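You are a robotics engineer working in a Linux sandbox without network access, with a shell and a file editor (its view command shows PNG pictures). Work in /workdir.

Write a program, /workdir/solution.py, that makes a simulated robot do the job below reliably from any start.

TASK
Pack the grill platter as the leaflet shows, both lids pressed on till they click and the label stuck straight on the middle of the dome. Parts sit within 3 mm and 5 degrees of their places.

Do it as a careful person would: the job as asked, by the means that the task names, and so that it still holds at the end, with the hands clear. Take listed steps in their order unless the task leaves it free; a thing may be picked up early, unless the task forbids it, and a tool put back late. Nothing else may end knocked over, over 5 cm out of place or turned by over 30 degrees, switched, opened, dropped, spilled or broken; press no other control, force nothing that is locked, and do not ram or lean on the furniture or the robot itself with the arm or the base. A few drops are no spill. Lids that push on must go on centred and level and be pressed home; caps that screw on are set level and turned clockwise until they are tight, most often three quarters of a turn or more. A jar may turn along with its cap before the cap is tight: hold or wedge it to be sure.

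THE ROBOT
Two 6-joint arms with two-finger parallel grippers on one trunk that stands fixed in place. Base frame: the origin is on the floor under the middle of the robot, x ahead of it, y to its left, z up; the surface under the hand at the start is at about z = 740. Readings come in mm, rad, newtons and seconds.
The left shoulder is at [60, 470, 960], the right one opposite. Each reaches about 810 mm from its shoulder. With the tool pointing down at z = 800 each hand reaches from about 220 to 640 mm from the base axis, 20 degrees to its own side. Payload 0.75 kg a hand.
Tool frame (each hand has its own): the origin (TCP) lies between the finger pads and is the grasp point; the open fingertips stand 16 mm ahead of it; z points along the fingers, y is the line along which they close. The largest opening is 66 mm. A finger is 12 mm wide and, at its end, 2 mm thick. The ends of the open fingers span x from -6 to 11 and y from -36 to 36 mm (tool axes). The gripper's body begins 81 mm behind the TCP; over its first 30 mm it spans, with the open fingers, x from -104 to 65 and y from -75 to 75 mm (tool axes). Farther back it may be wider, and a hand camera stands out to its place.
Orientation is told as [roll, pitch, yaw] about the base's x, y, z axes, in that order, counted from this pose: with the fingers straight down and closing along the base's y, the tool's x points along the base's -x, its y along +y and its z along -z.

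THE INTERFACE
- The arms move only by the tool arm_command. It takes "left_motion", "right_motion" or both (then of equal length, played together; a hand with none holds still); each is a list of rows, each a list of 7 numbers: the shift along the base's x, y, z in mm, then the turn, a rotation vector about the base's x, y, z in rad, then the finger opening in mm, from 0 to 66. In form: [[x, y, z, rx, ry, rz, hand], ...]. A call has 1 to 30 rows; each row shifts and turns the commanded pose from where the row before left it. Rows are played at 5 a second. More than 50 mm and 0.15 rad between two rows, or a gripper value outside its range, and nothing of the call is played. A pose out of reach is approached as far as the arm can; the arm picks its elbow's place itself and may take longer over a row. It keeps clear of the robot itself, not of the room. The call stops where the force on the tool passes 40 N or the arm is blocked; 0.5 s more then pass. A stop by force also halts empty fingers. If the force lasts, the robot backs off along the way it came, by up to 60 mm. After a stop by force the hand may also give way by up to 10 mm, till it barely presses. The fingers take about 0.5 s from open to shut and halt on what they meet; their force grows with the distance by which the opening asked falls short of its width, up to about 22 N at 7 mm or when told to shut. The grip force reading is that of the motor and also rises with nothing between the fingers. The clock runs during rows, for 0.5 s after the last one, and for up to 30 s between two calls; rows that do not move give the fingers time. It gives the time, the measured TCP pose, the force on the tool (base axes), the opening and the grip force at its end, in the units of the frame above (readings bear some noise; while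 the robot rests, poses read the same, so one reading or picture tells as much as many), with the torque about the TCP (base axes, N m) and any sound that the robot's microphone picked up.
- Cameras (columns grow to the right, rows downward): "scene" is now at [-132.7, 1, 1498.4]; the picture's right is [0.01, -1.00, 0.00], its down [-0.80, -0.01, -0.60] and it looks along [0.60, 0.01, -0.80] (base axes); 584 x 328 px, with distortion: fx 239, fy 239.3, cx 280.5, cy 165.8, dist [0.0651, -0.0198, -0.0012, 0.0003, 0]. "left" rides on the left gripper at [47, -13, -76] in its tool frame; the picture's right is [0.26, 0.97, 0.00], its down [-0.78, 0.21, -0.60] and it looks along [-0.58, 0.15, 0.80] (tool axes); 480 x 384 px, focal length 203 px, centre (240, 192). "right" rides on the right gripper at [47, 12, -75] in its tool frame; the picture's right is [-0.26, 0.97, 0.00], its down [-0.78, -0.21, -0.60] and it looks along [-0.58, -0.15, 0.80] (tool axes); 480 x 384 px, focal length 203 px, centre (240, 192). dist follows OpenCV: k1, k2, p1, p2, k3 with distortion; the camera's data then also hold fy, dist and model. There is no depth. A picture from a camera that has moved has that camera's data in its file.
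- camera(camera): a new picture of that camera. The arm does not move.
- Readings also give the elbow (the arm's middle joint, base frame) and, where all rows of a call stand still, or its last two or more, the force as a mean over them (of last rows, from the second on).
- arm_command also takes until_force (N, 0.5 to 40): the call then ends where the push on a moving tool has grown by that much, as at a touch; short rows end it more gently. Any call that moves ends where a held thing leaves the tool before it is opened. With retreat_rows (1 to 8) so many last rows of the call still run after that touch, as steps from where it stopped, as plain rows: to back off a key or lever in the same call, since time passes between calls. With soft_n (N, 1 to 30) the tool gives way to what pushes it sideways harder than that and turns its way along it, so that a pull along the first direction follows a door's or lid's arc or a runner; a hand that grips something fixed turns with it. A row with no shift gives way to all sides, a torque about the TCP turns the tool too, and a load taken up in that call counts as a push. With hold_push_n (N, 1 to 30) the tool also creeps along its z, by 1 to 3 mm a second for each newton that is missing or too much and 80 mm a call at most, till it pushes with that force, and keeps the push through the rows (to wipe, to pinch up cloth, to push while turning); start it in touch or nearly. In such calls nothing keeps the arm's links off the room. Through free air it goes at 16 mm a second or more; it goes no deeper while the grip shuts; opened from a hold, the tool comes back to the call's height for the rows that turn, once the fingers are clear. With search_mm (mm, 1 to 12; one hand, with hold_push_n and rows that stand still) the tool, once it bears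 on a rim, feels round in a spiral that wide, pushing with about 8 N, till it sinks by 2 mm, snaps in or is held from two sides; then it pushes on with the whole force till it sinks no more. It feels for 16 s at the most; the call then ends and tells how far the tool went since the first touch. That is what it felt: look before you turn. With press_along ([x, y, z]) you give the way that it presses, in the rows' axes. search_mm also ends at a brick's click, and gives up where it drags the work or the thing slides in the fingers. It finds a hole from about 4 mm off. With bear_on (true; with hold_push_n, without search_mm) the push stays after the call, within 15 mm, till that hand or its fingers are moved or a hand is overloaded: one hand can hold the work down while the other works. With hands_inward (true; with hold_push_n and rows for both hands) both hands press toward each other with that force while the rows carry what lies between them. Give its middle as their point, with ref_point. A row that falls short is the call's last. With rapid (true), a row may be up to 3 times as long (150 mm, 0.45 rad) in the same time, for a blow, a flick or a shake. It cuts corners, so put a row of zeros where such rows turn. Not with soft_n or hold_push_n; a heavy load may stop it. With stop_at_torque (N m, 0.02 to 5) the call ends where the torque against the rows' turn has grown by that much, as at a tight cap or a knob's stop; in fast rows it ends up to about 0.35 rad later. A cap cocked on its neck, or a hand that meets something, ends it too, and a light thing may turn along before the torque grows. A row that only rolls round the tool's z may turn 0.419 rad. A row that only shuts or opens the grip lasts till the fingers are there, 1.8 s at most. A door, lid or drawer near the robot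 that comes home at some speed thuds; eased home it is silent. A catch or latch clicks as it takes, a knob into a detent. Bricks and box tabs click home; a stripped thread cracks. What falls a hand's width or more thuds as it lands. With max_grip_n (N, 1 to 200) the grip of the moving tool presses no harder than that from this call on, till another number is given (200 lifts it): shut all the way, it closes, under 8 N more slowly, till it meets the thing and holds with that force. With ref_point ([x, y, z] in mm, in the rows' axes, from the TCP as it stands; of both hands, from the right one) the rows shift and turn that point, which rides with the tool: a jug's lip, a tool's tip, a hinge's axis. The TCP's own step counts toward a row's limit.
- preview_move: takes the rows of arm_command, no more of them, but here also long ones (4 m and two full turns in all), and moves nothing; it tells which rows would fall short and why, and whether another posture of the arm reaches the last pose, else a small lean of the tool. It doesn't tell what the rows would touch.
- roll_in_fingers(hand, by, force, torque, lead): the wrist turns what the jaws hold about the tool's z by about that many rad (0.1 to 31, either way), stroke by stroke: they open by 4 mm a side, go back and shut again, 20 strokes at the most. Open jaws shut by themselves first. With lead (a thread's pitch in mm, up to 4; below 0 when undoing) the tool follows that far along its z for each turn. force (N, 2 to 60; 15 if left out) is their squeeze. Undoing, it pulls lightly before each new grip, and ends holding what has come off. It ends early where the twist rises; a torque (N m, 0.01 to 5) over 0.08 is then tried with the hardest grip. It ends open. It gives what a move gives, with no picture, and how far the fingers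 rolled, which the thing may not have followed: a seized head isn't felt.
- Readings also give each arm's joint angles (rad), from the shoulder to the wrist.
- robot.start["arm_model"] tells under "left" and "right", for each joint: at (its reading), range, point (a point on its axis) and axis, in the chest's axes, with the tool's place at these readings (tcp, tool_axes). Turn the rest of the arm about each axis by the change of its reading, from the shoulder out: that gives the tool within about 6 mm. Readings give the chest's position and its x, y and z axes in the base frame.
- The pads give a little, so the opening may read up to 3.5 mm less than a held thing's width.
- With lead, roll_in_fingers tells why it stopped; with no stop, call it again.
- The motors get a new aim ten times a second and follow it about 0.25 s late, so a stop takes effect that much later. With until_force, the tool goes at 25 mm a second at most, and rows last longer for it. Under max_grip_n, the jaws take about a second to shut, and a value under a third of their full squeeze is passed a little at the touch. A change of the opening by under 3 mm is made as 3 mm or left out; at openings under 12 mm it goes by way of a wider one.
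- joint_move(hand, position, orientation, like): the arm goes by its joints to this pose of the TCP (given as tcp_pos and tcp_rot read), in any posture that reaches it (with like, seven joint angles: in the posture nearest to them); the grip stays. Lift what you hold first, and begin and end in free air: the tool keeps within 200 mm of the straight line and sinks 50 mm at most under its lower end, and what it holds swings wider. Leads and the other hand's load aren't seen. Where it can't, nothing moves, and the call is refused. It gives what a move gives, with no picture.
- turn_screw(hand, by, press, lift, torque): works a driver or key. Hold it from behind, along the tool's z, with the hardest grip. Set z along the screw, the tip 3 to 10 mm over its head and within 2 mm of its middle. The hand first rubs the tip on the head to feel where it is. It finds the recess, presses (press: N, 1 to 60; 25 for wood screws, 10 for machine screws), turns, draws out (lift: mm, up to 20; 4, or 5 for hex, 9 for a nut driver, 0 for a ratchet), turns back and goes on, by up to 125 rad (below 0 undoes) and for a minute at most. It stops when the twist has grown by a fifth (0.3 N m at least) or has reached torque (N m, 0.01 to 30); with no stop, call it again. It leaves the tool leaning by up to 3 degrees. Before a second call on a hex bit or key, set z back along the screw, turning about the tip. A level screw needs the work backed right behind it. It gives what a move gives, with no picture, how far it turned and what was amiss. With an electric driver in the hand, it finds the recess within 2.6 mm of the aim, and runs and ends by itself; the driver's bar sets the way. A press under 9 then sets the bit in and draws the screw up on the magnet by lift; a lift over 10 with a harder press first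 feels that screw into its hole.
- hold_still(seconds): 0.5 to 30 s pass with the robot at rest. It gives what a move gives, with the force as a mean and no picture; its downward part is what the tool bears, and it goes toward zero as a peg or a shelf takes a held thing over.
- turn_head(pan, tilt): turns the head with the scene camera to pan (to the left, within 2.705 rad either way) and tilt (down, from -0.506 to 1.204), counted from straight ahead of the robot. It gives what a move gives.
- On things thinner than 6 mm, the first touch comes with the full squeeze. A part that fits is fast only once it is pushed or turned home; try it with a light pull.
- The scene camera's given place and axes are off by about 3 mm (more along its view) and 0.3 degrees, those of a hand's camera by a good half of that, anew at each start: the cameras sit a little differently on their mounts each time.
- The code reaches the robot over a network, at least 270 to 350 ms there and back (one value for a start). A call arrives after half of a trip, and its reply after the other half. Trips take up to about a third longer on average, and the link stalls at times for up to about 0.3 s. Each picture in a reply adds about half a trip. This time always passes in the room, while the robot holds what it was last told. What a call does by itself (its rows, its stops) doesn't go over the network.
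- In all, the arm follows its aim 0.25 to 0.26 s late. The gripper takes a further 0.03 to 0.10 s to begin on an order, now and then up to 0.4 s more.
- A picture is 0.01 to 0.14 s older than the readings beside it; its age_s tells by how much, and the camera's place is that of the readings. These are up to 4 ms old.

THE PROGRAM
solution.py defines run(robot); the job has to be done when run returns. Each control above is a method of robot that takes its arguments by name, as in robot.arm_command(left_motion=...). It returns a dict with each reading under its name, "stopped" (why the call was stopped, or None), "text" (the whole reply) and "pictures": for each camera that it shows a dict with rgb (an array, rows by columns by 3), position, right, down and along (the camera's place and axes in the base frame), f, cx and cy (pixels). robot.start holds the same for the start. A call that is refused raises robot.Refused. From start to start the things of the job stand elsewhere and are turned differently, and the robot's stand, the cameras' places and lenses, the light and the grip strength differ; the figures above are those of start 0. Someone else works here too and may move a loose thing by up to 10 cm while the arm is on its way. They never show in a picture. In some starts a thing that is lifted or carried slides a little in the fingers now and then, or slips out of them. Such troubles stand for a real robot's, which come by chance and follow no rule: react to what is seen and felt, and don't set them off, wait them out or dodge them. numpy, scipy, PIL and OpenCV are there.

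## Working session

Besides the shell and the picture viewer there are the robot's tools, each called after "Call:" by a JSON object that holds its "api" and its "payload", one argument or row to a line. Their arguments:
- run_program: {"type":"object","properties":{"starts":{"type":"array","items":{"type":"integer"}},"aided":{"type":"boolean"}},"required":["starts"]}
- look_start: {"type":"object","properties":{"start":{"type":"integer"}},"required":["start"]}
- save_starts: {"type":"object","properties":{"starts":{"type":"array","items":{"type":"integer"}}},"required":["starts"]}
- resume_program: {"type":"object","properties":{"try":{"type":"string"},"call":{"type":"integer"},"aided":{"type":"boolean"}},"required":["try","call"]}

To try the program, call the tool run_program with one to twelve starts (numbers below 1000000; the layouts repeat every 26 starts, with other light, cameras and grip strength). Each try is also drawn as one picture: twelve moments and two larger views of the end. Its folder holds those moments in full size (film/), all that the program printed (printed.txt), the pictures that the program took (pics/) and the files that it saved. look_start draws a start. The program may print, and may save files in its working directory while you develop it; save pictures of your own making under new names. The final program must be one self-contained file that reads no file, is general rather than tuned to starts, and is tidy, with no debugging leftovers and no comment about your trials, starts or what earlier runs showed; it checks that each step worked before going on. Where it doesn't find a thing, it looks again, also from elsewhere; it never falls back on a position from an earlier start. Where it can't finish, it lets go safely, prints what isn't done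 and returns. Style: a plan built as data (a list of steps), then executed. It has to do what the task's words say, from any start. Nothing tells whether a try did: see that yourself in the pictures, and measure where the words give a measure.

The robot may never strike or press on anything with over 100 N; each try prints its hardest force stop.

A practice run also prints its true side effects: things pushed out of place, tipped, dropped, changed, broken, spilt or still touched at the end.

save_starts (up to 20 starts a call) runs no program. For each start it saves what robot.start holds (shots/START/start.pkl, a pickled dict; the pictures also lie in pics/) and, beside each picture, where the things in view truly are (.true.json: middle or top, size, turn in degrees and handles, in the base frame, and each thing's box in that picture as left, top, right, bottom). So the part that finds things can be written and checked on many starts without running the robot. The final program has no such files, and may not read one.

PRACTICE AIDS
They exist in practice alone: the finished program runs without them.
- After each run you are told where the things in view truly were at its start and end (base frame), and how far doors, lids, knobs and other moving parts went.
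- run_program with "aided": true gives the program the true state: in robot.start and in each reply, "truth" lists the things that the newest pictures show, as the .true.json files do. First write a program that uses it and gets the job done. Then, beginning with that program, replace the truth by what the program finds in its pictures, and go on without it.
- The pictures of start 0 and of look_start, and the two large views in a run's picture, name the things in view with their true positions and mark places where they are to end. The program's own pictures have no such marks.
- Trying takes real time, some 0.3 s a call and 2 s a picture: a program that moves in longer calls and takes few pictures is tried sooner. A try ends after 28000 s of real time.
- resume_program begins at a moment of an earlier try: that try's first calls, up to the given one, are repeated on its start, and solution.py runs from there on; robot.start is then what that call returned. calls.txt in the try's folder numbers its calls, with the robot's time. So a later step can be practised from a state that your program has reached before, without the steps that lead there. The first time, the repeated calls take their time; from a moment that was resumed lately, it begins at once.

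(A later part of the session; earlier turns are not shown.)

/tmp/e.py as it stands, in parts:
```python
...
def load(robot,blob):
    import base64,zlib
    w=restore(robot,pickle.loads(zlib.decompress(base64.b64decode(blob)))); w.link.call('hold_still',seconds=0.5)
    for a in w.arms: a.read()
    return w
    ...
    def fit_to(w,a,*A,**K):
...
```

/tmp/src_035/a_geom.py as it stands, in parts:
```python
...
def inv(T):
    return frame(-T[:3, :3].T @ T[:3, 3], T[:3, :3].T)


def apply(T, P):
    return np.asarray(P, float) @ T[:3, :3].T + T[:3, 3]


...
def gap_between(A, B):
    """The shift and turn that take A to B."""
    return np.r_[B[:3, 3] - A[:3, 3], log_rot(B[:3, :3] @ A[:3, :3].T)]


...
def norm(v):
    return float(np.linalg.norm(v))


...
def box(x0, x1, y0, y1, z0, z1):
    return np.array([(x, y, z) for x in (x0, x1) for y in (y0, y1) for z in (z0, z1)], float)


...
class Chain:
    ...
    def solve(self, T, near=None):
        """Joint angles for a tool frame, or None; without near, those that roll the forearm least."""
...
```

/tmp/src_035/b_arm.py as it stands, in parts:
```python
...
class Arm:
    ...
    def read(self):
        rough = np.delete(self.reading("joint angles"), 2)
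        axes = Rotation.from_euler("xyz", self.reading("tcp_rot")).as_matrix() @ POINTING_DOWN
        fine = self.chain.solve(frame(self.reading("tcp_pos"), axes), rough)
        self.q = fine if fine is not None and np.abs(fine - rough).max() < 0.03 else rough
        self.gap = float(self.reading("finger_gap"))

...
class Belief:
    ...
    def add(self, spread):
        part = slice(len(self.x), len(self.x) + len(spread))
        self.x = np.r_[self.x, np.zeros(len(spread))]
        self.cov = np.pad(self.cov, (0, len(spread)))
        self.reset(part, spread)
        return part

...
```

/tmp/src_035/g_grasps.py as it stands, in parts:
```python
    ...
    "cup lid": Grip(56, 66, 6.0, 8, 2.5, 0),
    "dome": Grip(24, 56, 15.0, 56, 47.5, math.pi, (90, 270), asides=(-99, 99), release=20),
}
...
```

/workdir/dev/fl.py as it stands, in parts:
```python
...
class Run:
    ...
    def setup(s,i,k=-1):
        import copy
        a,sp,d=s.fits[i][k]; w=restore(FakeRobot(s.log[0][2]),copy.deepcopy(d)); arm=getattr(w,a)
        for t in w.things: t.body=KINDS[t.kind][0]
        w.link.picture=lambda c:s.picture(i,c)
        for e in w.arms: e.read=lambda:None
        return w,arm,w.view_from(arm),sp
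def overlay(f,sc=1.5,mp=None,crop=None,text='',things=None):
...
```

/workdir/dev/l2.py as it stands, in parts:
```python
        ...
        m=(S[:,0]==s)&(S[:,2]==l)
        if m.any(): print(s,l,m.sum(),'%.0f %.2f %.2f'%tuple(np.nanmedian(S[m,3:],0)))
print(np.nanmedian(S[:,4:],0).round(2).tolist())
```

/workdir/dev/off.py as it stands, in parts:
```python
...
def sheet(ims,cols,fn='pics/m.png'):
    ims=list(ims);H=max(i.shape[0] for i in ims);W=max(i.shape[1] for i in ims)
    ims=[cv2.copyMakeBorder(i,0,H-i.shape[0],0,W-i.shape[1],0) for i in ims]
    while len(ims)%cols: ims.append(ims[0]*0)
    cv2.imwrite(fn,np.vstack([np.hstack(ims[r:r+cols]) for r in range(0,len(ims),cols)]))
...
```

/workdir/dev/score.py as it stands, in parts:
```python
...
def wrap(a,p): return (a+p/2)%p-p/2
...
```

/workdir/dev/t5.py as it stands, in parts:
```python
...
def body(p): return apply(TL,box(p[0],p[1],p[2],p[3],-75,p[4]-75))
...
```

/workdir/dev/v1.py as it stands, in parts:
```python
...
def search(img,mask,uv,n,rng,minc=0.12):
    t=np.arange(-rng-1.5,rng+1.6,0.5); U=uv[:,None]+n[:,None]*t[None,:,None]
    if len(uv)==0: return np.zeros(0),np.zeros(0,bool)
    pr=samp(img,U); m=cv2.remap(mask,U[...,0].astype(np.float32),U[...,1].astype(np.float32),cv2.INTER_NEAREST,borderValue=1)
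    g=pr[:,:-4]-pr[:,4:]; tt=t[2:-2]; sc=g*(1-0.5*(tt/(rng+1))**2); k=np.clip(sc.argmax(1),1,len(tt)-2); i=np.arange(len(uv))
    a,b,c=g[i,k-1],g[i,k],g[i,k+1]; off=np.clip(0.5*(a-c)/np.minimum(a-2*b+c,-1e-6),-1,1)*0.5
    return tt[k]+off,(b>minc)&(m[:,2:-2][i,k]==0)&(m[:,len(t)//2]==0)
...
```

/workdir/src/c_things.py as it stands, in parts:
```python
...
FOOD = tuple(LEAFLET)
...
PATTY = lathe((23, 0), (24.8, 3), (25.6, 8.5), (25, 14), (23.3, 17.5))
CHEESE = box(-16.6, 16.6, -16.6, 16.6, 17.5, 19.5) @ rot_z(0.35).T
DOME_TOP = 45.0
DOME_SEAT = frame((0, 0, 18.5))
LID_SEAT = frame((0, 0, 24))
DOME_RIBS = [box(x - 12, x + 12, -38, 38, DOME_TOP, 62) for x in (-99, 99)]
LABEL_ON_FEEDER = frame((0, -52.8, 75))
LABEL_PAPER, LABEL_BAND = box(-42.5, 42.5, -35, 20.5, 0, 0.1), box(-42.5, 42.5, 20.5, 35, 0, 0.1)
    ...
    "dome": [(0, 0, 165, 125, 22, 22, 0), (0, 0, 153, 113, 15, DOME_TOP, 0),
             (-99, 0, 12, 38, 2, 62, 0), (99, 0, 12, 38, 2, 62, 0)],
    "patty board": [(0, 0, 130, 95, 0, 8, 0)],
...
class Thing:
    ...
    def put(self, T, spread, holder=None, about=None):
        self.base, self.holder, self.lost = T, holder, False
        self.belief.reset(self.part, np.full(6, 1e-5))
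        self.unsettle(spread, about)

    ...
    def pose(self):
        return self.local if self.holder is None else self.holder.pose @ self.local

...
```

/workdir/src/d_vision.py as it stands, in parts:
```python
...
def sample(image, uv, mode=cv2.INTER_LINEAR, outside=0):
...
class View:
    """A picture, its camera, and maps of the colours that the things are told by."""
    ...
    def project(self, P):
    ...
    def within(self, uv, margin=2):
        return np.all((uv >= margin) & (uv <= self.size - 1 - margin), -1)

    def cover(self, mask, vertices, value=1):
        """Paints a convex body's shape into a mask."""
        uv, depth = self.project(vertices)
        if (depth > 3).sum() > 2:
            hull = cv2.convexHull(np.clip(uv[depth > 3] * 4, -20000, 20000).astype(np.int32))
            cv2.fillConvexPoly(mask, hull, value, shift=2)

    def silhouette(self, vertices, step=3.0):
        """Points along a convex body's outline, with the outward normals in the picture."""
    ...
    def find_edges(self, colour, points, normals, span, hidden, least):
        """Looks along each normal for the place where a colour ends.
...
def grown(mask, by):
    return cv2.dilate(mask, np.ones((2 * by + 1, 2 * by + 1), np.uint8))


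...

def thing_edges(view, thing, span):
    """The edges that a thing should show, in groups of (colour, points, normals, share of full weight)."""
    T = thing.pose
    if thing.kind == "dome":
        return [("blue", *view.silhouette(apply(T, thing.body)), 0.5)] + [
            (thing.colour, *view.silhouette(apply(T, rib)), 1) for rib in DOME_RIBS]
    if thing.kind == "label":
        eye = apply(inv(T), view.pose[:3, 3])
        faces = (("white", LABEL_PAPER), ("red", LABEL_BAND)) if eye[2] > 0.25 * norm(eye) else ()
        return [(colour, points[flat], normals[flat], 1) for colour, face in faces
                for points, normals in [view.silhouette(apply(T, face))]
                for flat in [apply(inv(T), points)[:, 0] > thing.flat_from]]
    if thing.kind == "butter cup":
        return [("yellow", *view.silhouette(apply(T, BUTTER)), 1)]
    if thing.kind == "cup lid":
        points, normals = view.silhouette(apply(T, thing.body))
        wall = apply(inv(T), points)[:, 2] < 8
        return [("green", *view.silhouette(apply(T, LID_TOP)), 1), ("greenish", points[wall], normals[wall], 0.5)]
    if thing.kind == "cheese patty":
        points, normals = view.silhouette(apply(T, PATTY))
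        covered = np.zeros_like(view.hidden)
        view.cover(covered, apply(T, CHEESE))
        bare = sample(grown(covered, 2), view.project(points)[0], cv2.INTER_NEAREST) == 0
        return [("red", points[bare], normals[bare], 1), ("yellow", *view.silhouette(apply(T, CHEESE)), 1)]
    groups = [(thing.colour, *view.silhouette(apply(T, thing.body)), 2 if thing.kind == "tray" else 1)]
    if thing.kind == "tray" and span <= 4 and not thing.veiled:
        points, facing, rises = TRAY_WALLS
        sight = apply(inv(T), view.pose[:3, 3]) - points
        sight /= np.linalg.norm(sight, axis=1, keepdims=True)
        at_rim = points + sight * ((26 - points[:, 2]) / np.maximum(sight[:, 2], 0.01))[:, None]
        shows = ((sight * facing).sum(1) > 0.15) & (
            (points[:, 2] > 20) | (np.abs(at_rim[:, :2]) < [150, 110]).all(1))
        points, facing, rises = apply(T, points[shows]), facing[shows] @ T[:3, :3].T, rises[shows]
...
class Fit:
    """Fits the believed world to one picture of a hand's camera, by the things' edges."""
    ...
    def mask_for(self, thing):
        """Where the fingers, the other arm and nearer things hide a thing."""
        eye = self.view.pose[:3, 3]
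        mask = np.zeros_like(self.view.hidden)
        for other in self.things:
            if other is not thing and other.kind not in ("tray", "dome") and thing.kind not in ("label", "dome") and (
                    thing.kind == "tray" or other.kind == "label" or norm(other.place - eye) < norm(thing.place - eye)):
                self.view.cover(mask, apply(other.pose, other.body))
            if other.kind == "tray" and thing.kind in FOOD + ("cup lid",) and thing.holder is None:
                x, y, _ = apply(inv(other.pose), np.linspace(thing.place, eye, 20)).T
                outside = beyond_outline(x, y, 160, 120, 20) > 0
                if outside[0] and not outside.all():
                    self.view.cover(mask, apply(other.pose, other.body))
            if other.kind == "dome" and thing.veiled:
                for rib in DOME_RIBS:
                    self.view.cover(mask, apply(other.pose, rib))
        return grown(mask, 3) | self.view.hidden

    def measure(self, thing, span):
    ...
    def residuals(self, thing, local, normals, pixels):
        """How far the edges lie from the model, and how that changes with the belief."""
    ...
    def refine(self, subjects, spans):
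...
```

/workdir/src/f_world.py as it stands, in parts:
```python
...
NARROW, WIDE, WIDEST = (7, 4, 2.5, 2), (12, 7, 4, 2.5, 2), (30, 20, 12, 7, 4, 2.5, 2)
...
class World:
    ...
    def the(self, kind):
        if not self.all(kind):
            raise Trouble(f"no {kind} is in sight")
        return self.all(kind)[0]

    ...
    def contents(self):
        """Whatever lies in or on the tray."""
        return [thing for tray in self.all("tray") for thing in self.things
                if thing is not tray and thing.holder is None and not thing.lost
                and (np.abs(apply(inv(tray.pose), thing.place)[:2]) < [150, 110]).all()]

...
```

View /workdir/pics/m.png

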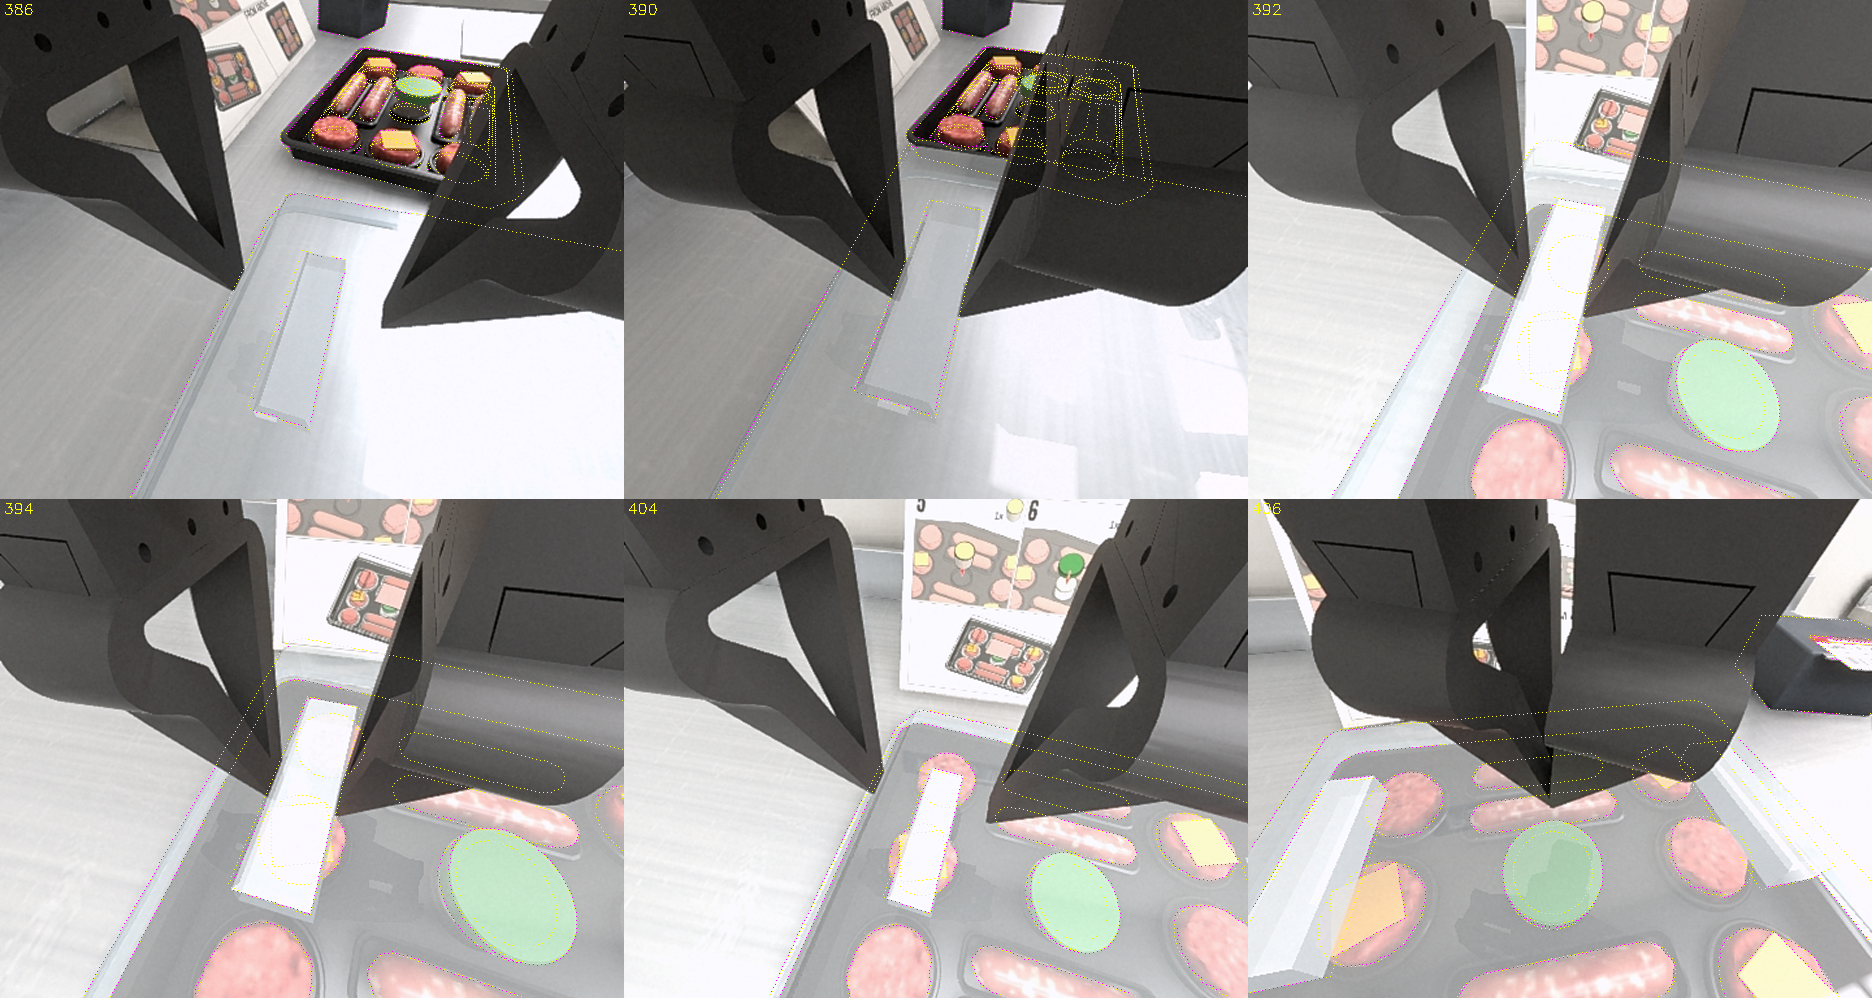

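```bash
cd /workdir && python3 - <<'E'
import pickle
log=pickle.load(open('runs/037_start9/log.pkl','rb'))
tr=[e[2]['truth'] for e in log if e[2].get('truth')]
for t in tr[-1]:
    if 'dome' in t['name'] or 'tray' in t['name']: print(t)
E
cat > dev/d2.py <<'E'
exec(open('/workdir/dev/fl.py').read())
import re
ims=[]
for r,idx in (('037_start15',(404,406)),('037_start9',None),('037_start12',None)):
    R=Run(r)
    tr=open(R.dir+'/trace.txt').read()
    if idx is None:
        a=int(re.search(r'(\d+) LAY_LABEL',tr)[1]); b=int(re.search(r'(\d+) STEP 15',tr)[1]); c=int(re.search(r'(\d+) SET dome',tr)[1])
        idx=([i for i in sorted(R.fits) if a<i<b and R.fits[i][0][0]=='right'][-1],[i for i in sorted(R.fits) if i>c][0])
    for i in idx:
        w,arm,v,sp=R.setup(i,0); im=v.rgb[::-1,::-1,::-1]
        im=np.clip((im-100)/155,0,1)*255
        ims.append(cv2.resize(im.astype(np.uint8),None,fx=1.35,fy=1.35,interpolation=cv2.INTER_CUBIC))
sheet(ims,3)
E
python3 dev/d2.py
```

```text
{'name': 'platter tray', 'centre': [514.0, 193.0, 753.0], 'size': [320.0, 240.0, 26.0], 'yaw': -90.0, 'tilt': 0, 'foot_top_z': [740.0, 766.0]}
{'name': 'clear dome lid', 'centre': [514.0, 193.0, 789.0], 'size': [330.0, 250.0, 62.0], 'yaw': -90.0, 'tilt': 0, 'foot_top_z': [758.0, 820.0]}
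```

View /workdir/pics/m.png

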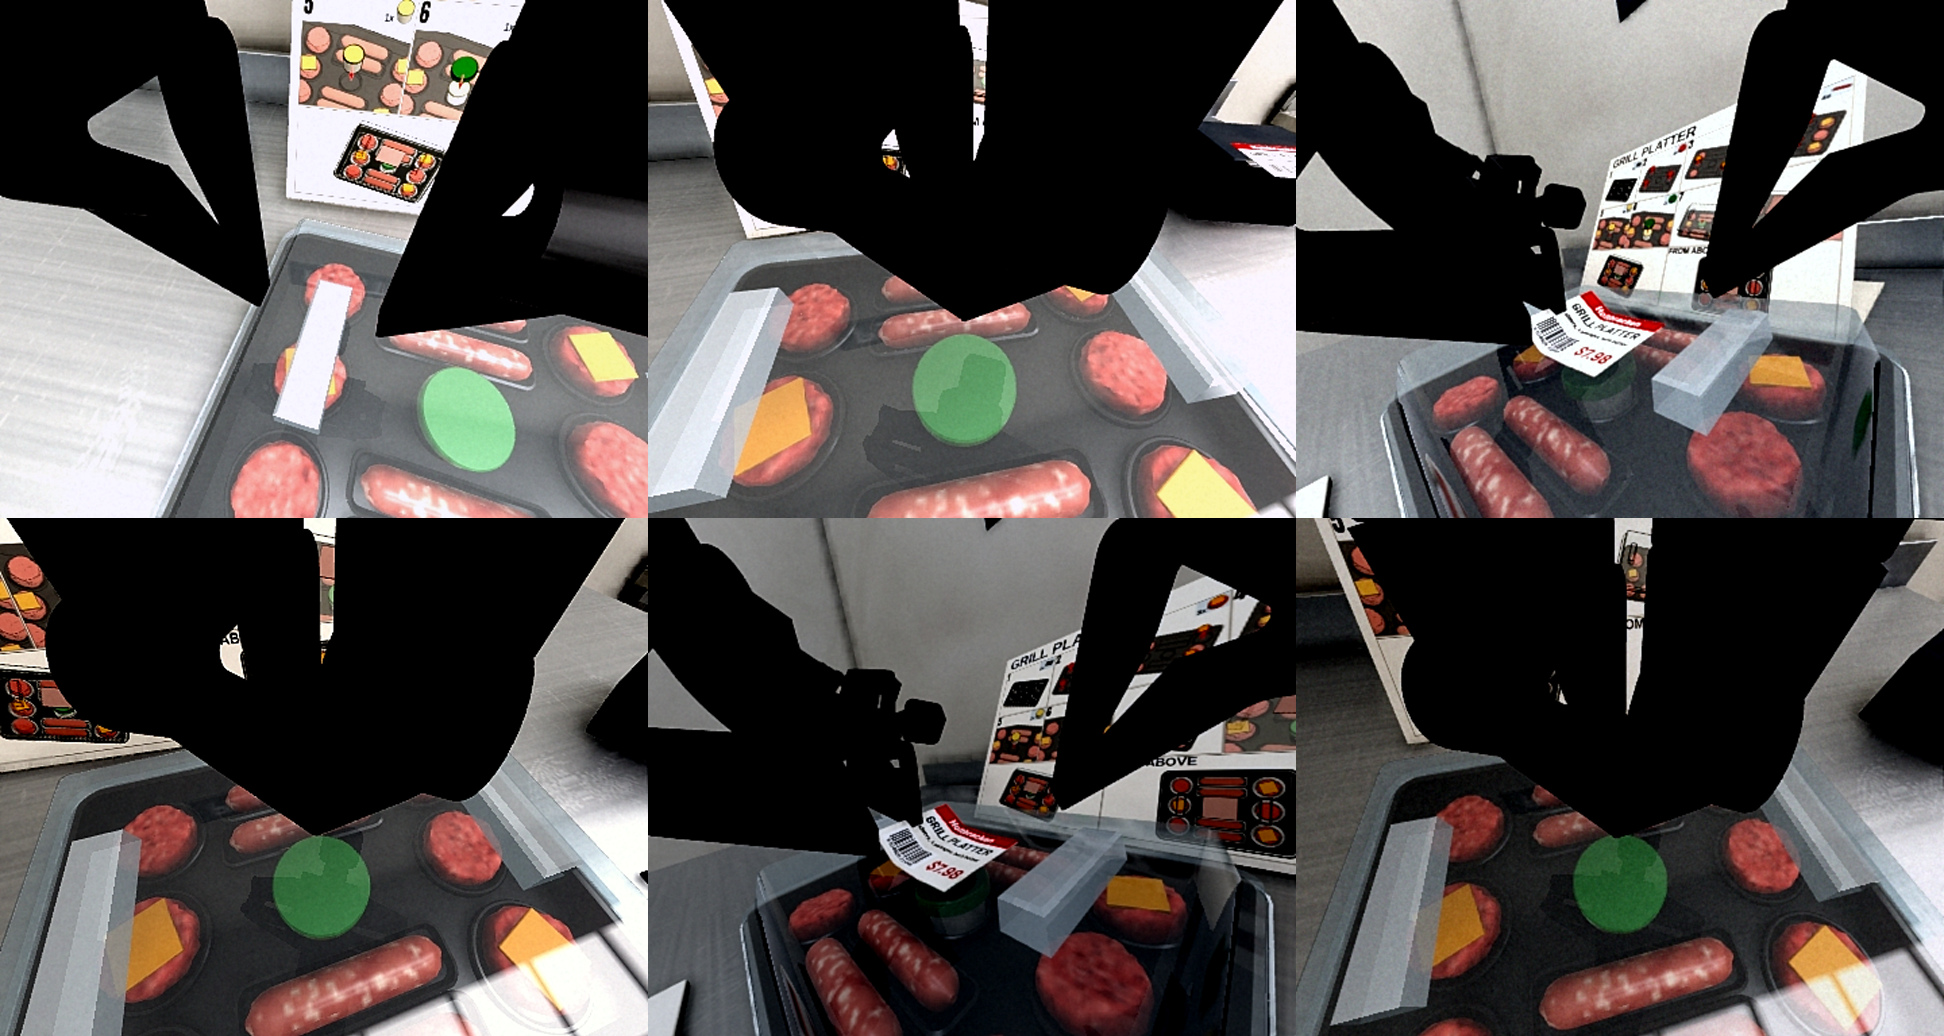

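```bash
cd /workdir && cat > dev/d3.py <<'E'
exec(open('/workdir/dev/fl.py').read())
import re
data=[]
for r in ['037_start9','037_start10','037_start12','037_start14']+['035_start%d'%k for k in range(1,7)]:
    try: R=Run(r); tr=open(R.dir+'/trace.txt').read(); a=int(re.search(r'(\d+) PEEL_LABEL',tr)[1])
    except Exception as e: print(r,'skip',e); continue
    idx=[i for i in sorted(R.fits) if i>a]
    for i in idx:
        try: w,arm,v,sp=R.setup(i,0)
        except Exception as e: continue
        dome=w.the('dome')
        if norm(v.pose[:3,3]-dome.place)>330: continue
        dome.lost=True
        f=Fit(arm,v,[t for t in w.things if 'board' not in t.kind]); tray=w.the('tray'); tray.colour='shade'
        for t in w.contents()+[tray]: t.veiled=t.kind not in('dome','label')
        sub=[t for t in w.things if t.kind in FOOD+('tray','cup lid')]
        f.refine(sub,NARROW)
        if sum(f.support[t][0] for t in sub)<250: continue
        hid=f.mask_for(dome)
        lab=w.the('label'); m=np.zeros_like(hid); v.cover(m,apply(lab.pose,lab.body)); v.hidden=hid|grown(m,5)
        v.maps={k:v.maps[k] for k in('light','blue','shade')}; v.rgb=None
        data.append((r,i,arm.name,v,dome.pose))
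print(len(data)); pickle.dump([(r,i,a,v.__dict__,T) for r,i,a,v,T in data],open('/tmp/dome_views.pkl','wb'))
E
python3 dev/d3.py
cat > dev/d4.py <<'E'
exec(open('/workdir/dev/fl.py').read())
from scipy.optimize import least_squares
D=pickle.load(open('/tmp/dome_views.pkl','rb')); V=[]
for r,i,a,d,T in D:
    v=View.__new__(View); v.__dict__.update(d); V.append((r,i,a,v,T))
def rib(p,k):
    cx,wt,lt,z1,wb,lb,z0=p
    return np.vstack([box(k*cx-wt,k*cx+wt,-lt,lt,z1,z1),box(k*cx-wb,k*cx+wb,-lb,lb,z0,z0)])
def run(p,top,free):
  p=np.array(p,float)
  for span in (5,3,2,2):
    Js,rs,ws=[],[],[]
    for r,i,a,v,T in V:
        for k in(1,-1):
            B=rib(p,k); B=B[:8] if top else B
            P,n=v.silhouette(apply(T,B)); 
            if not len(P): continue
            ok=v.within(v.project(P)[0]); P,n=P[ok],n[ok]
            if len(P)<8: continue
            px,op,seen=v.find_edges('light',P,n,span,v.hidden,0.08)
            if seen.sum()<8: continue
            P,n,px=P[seen],n[seen],px[seen]; L=apply(inv(T),P); uv,dep=v.project(P)
            t=(L[:,2]-p[6])/(p[3]-p[6]); hw=p[1]*t+p[4]*(1-t); hl=p[2]*t+p[5]*(1-t); sx=(L[:,0]-k*p[0])/hw; sy=L[:,1]/hl
            g=[((v.project(apply(T,L+e*.1))[0]-uv)*n).sum(1)*10 for e in np.eye(3)]
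            Js.append(np.c_[g[0]*k,g[0]*sx*t,g[1]*sy*t,g[2]*t,g[0]*sx*(1-t),g[1]*sy*(1-t),g[2]*(1-t)]); rs.append(((px-uv)*n).sum(1))
    J,r=np.vstack(Js)[:,free],np.concatenate(rs); d=np.zeros(len(free))
    for _ in range(8):
        w=1/(0.7**2+(r-J@d)**2); d=np.linalg.solve(J.T@(J*w[:,None])+np.eye(len(free)),J.T@(w*r))
    p[free]+=d; print(span,p.round(2),len(r),np.median(np.abs(r-J@d)).round(2))
run([99,11,38,62,12,38,45],False,[0,1,2,3,4,5,6])
run([99,10,37,62,12,38,45],True,[0,1,2,3])
run([99,11,38,62,12,38,45],False,[0,1,2,4,5])
E
python3 dev/d4.py
```

```text
035_start3 skip 'NoneType' object is not subscriptable
035_start5 skip 'NoneType' object is not subscriptable
61
5 [ 99.7  11.3  38.6  60.3  12.0  39.0  44.2] 6265 0.98
3 [ 99.8  11.8  38.9  59.9  11.9  39.2  44.0] 5970 0.82
2 [ 99.8  11.9  38.9  59.9  11.9  39.3  44.0] 5694 0.75
2 [ 99.9  11.8  38.9  60.0  11.8  39.3  43.9] 5707 0.74
5 [ 99.8  10.4  38.5  60.4  12.0  38.0  45.0] 5756 1.45
3 [100.0  10.7  38.8  60.0  12.0  38.0  45.0] 5824 1.17
2 [ 99.9  10.8  38.9  59.8  12.0  38.0  45.0] 5567 1.01
2 [ 99.7  11.0  38.9  59.7  12.0  38.0  45.0] 5659 0.93
5 [ 99.5  10.5  37.3  62.0  12.5  39.3  45.0] 6265 1.28
3 [ 99.6  10.2  37.4  62.0  12.5  39.5  45.0] 5831 1.01
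2 [ 99.6  10.0  37.4  62.0  12.6  39.6  45.0] 5459 0.87
2 [ 99.6   9.9  37.4  62.0  12.6  39.6  45.0] 5468 0.88
```

```bash
cd /workdir && cat > dev/d5.py <<'E'
exec(open('/workdir/dev/fl.py').read())
import re
ims=[]
DOME_RIBS[:]=[box(x-12,x+12,-39.2,39.2,44,60) for x in(-100,100)]
for r in ('037_start9','037_start12'):
    R=Run(r)
    tr=open(R.dir+'/trace.txt').read(); a=int(re.search(r'(\d+) LAY_LABEL',tr)[1]); b=int(re.search(r'(\d+) STEP 15',tr)[1]); c=int(re.search(r'(\d+) SET dome',tr)[1])
    idx=([i for i in sorted(R.fits) if a<i<b and R.fits[i][0][0]=='right'][-1],[i for i in sorted(R.fits) if i>b][0],c,[i for i in sorted(R.fits) if i<c][-1])
    for i in idx:
        w,arm,v,sp=R.setup(i,0); f=w.fit_to(arm,v,sp); dome=w.the('dome'); print(i,f.support[dome])
        P=min([apply(dome.pose,[[x,0,55]]) for x in(-99,99)],key=lambda p:norm(p-v.pose[:3,3])); uv=v.project(P)[0][0]; c=(v.size-uv).round().astype(int)
        ims.append(overlay(f,2.6,None,(int(np.clip(c[0]-88,0,480-176)),int(np.clip(c[1]-90,0,384-210)),176,210),'%s %d'%(r,i),[dome]))
sheet(ims,4)
E
python3 dev/d5.py
```

```text
523 (174, 264)
535 (200, 297)
434 (144, 188)
427 (83, 101)
446 (156, 275)
458 (225, 325)
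351 (143, 184)
347 (160, 175)
```

View /workdir/pics/m.png

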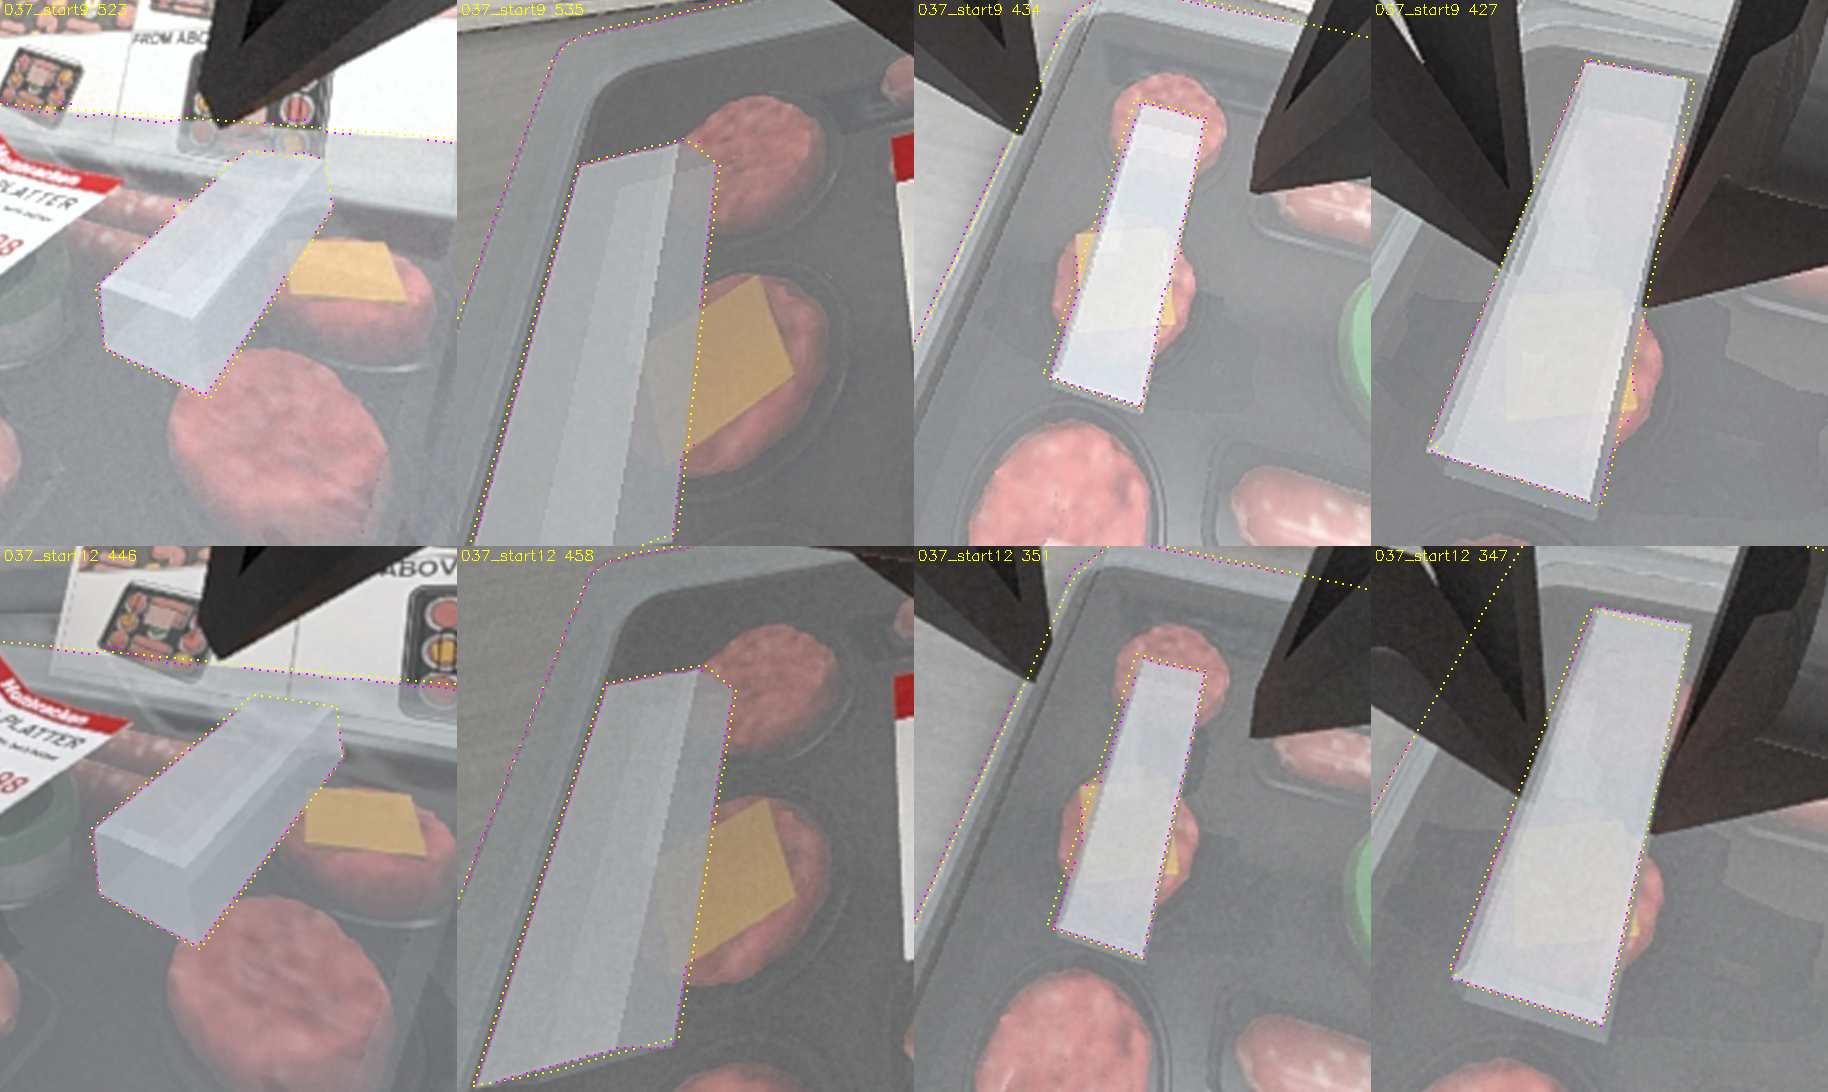

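```bash
cd /workdir && python3 - <<'E'
exec(open('dev/ed.py').read())
sub('src/c_things.py','''DOME_RIBS = [box(x - 12, x + 12, -38, 38, DOME_TOP, 62) for x in (-99, 99)]
''','''RIB_TOPS = [box(x - 10, x + 10, -38, 38, 61.5, 61.5) for x in (-100, 100)]
RIBS = [np.vstack([top, box(x - 12.2, x + 12.2, -40, 40, 44.5, 44.5)]) for top, x in zip(RIB_TOPS, (-100, 100))]
''')
sub('src/c_things.py','(-99, 0, 12, 38, 2, 62, 0), (99, 0, 12, 38, 2, 62, 0)]','(-100, 0, 12, 40, 2, 62, 0), (100, 0, 12, 40, 2, 62, 0)]')
sub('src/g_grasps.py','asides=(-99, 99)','asides=(-100, 100)')
sub('src/d_vision.py','for rib in DOME_RIBS:','for rib in RIBS:')
sub('src/d_vision.py','''        return [("blue", *view.silhouette(apply(T, thing.body)), 0.5)] + [
            (thing.colour, *view.silhouette(apply(T, rib)), 1) for rib in DOME_RIBS]
''','''        groups = [("blue", *view.silhouette(apply(T, thing.body)), 0.5)]
        for top, rib in zip(RIB_TOPS, RIBS):
            points, normals = view.silhouette(apply(T, rib))
            if thing.colour == "light":
                groups.append(("light", *view.silhouette(apply(T, top)), 1))
                points, normals = clear_of(view, apply(T, top), points, normals, int(span) + 2)
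            groups.append((thing.colour, points, normals, 1))
        return groups
''')
sub('src/d_vision.py','''        points, normals = view.silhouette(apply(T, PATTY))
        covered = np.zeros_like(view.hidden)
        view.cover(covered, apply(T, CHEESE))
        bare = sample(grown(covered, 2), view.project(points)[0], cv2.INTER_NEAREST) == 0
        return [("red", points[bare], normals[bare], 1), ("yellow", *view.silhouette(apply(T, CHEESE)), 1)]
''','''        return [("red", *clear_of(view, apply(T, CHEESE), *view.silhouette(apply(T, PATTY)), 2), 1),
                ("yellow", *view.silhouette(apply(T, CHEESE)), 1)]
''')
sub('src/d_vision.py','''def thing_edges(view, thing, span):''','''def clear_of(view, body, points, normals, by):
    """Those points of an outline that lie so many pixels clear of a body."""
    covered = np.zeros_like(view.hidden)
    view.cover(covered, body)
    clear = sample(grown(covered, by), view.project(points)[0], cv2.INTER_NEAREST) == 0
    return points[clear], normals[clear]


def thing_edges(view, thing, span):''')
E
cat dev/off.py | head -20
cat > dev/d6.py <<'E'
exec(open('/workdir/dev/fl.py').read())
import re
out={'left':[],'right':[]}
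for r in ['037_start9','037_start10','037_start12','037_start14']+['035_start%d'%k for k in (1,2,4,6)]:
    R=Run(r); tr=open(R.dir+'/trace.txt').read(); a=int(re.search(r'(\d+) PEEL_LABEL',tr)[1])
    for i in [i for i in sorted(R.fits) if i>a]:
        w,arm,v,sp=R.setup(i,0)
        dome=w.the('dome'); tray=w.the('tray')
        if norm(v.pose[:3,3]-dome.place)>330: continue
        T=dome.pose; dome.part=w.belief.add(np.ones(6)); dome.put(T,[3,3,2,.02,.02,.02])
        f=w.fit_to(arm,v,WIDE)
        if f.support[dome][1]<150: continue
        d=gap_between(DOME_SEAT,inv(tray.pose)@dome.pose); d[3:]=np.degrees([wrap(x,math.pi) for x in d[3:]]); out[arm.name].append(np.r_[d,f.support[dome][0]/f.support[dome][1]])
np.set_printoptions(precision=2)
for k,o in out.items(): o=np.array(o); print(k,len(o),'mean',o.mean(0),'std',o.std(0))
E
python3 dev/d6.py
```

```text
import pickle,glob,sys,time
for f in sorted(glob.glob('/workdir/src/[a-z]_*.py')): exec(compile(open(f).read(),f,'exec'))
np.set_printoptions(precision=1,suppress=True,linewidth=190,formatter={'float':lambda v:'%5.1f'%v})
KN={'platter tray':'tray','cheese-topped patty':'cheese patty','beef sausage':'sausage','clear dome lid':'dome','platter label':'label'}
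def tpose(t): return frame([t['centre'][0],t['centre'][1],t['foot_top_z'][0]],rot_z(math.radians(t['yaw'])))
def sheet(ims,cols,fn='pics/m.png'):
    ims=list(ims);H=max(i.shape[0] for i in ims);W=max(i.shape[1] for i in ims)
    ims=[cv2.copyMakeBorder(i,0,H-i.shape[0],0,W-i.shape[1],0) for i in ims]
    while len(ims)%cols: ims.append(ims[0]*0)
    cv2.imwrite(fn,np.vstack([np.hstack(ims[r:r+cols]) for r in range(0,len(ims),cols)]))
def draw(view,Ps,sc=1.5,gamma=.7,rot=True,text=''):
    im=(255*np.clip(view.rgb[...,::-1]/255.,0,1)**gamma).astype(np.uint8); im=cv2.resize(im,None,fx=sc,fy=sc,interpolation=cv2.INTER_CUBIC)
    for P,col in Ps:
        uv,d=view.project(P)
        for u in uv[d>5]:
            u=(u+.5)*sc-.5
            if 0<=u[0]<im.shape[1]-1 and 0<=u[1]<im.shape[0]-1: im[int(u[1]+.5),int(u[0]+.5)]=col
    im=im[::-1,::-1].copy() if rot else im
    cv2.putText(im,text,(3,14),0,.5,(0,255,255)); return im
class FakeRobot:
left 55 mean [-1.11  0.19  0.12  0.2   0.7   0.29  0.58] std [0.78 0.91 1.52 0.49 0.79 0.48 0.09]
right 15 mean [ 0.38 -0.44 -0.79 -0.28 -0.22 -0.51  0.58] std [0.56 0.7  0.45 0.19 0.41 0.25 0.03]
```

```bash
cd /workdir && cat > dev/d7.py <<'E'
exec(open('/workdir/dev/fl.py').read())
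import re
ims=[]
for r in ('037_start9','037_start12'):
    R=Run(r)
    tr=open(R.dir+'/trace.txt').read(); a=int(re.search(r'(\d+) LAY_LABEL',tr)[1]); b=int(re.search(r'(\d+) STEP 15',tr)[1]); c=int(re.search(r'(\d+) SET dome',tr)[1])
    idx=([i for i in sorted(R.fits) if a<i<b and R.fits[i][0][0]=='right'][-1],[i for i in sorted(R.fits) if i>b][0])
    for i in idx:
        w,arm,v,sp=R.setup(i,0); dome=w.the('dome');T=dome.pose; dome.part=w.belief.add(np.ones(6)); dome.put(T,[3,3,2,.02,.02,.02]); f=w.fit_to(arm,v,WIDE); print(i,f.support[dome],gap_between(DOME_SEAT,inv(w.the('tray').pose)@dome.pose)[:3])
        for local,n,px,sh,_ in f.measure(dome,3)[0]:
            r_=f.residuals(dome,local,n,px)[0]; print('   ',len(r_),local.mean(0),'%.2f %.2f'%(np.median(r_),np.median(np.abs(r_))))
        ims.append(overlay(f,2,None,(0,130,480,254),'%s %d'%(r,i),[dome,w.the('tray')]))
sheet(ims,2)
E
python3 dev/d7.py
```

```text
523 (181, 292) [ -0.6   0.6  -0.8]
    145 [ 19.5  23.1  23.8] 0.09 0.65
    61 [100.7  -9.6  61.5] 2.14 2.14
    46 [105.2 -22.1  45.6] -1.11 1.14
535 (241, 371) [ -1.6   1.2  -1.0]
    107 [ -6.3  29.9  45.0] 0.14 0.30
    82 [-103.6   9.2  61.5] 0.09 0.11
    31 [-87.8  -0.1  44.6] -0.41 0.42
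    34 [ 93.5 -23.8  61.5] 1.18 1.18
    14 [ 90.7 -35.4  44.5] -2.22 2.22
446 (182, 311) [  0.8  -1.4  -0.7]
    164 [ 39.2  25.0  23.6] 0.09 0.58
    4 [-87.8   2.1  44.5] -0.02 0.06
    57 [ 99.5 -16.5  61.5] 0.58 0.58
    47 [105.5 -16.8  45.6] -1.88 1.88
458 (248, 411) [ -0.0   0.2  -0.1]
    109 [ -4.5  22.5  45.0] -0.85 0.85
    126 [-100.5  -5.0  61.5] 1.28 1.28
    42 [-91.1 -12.5  44.5] -1.73 1.73
    33 [ 94.5 -18.3  61.5] -0.98 1.15
    14 [ 90.8 -36.1  44.5] 0.03 0.26
```

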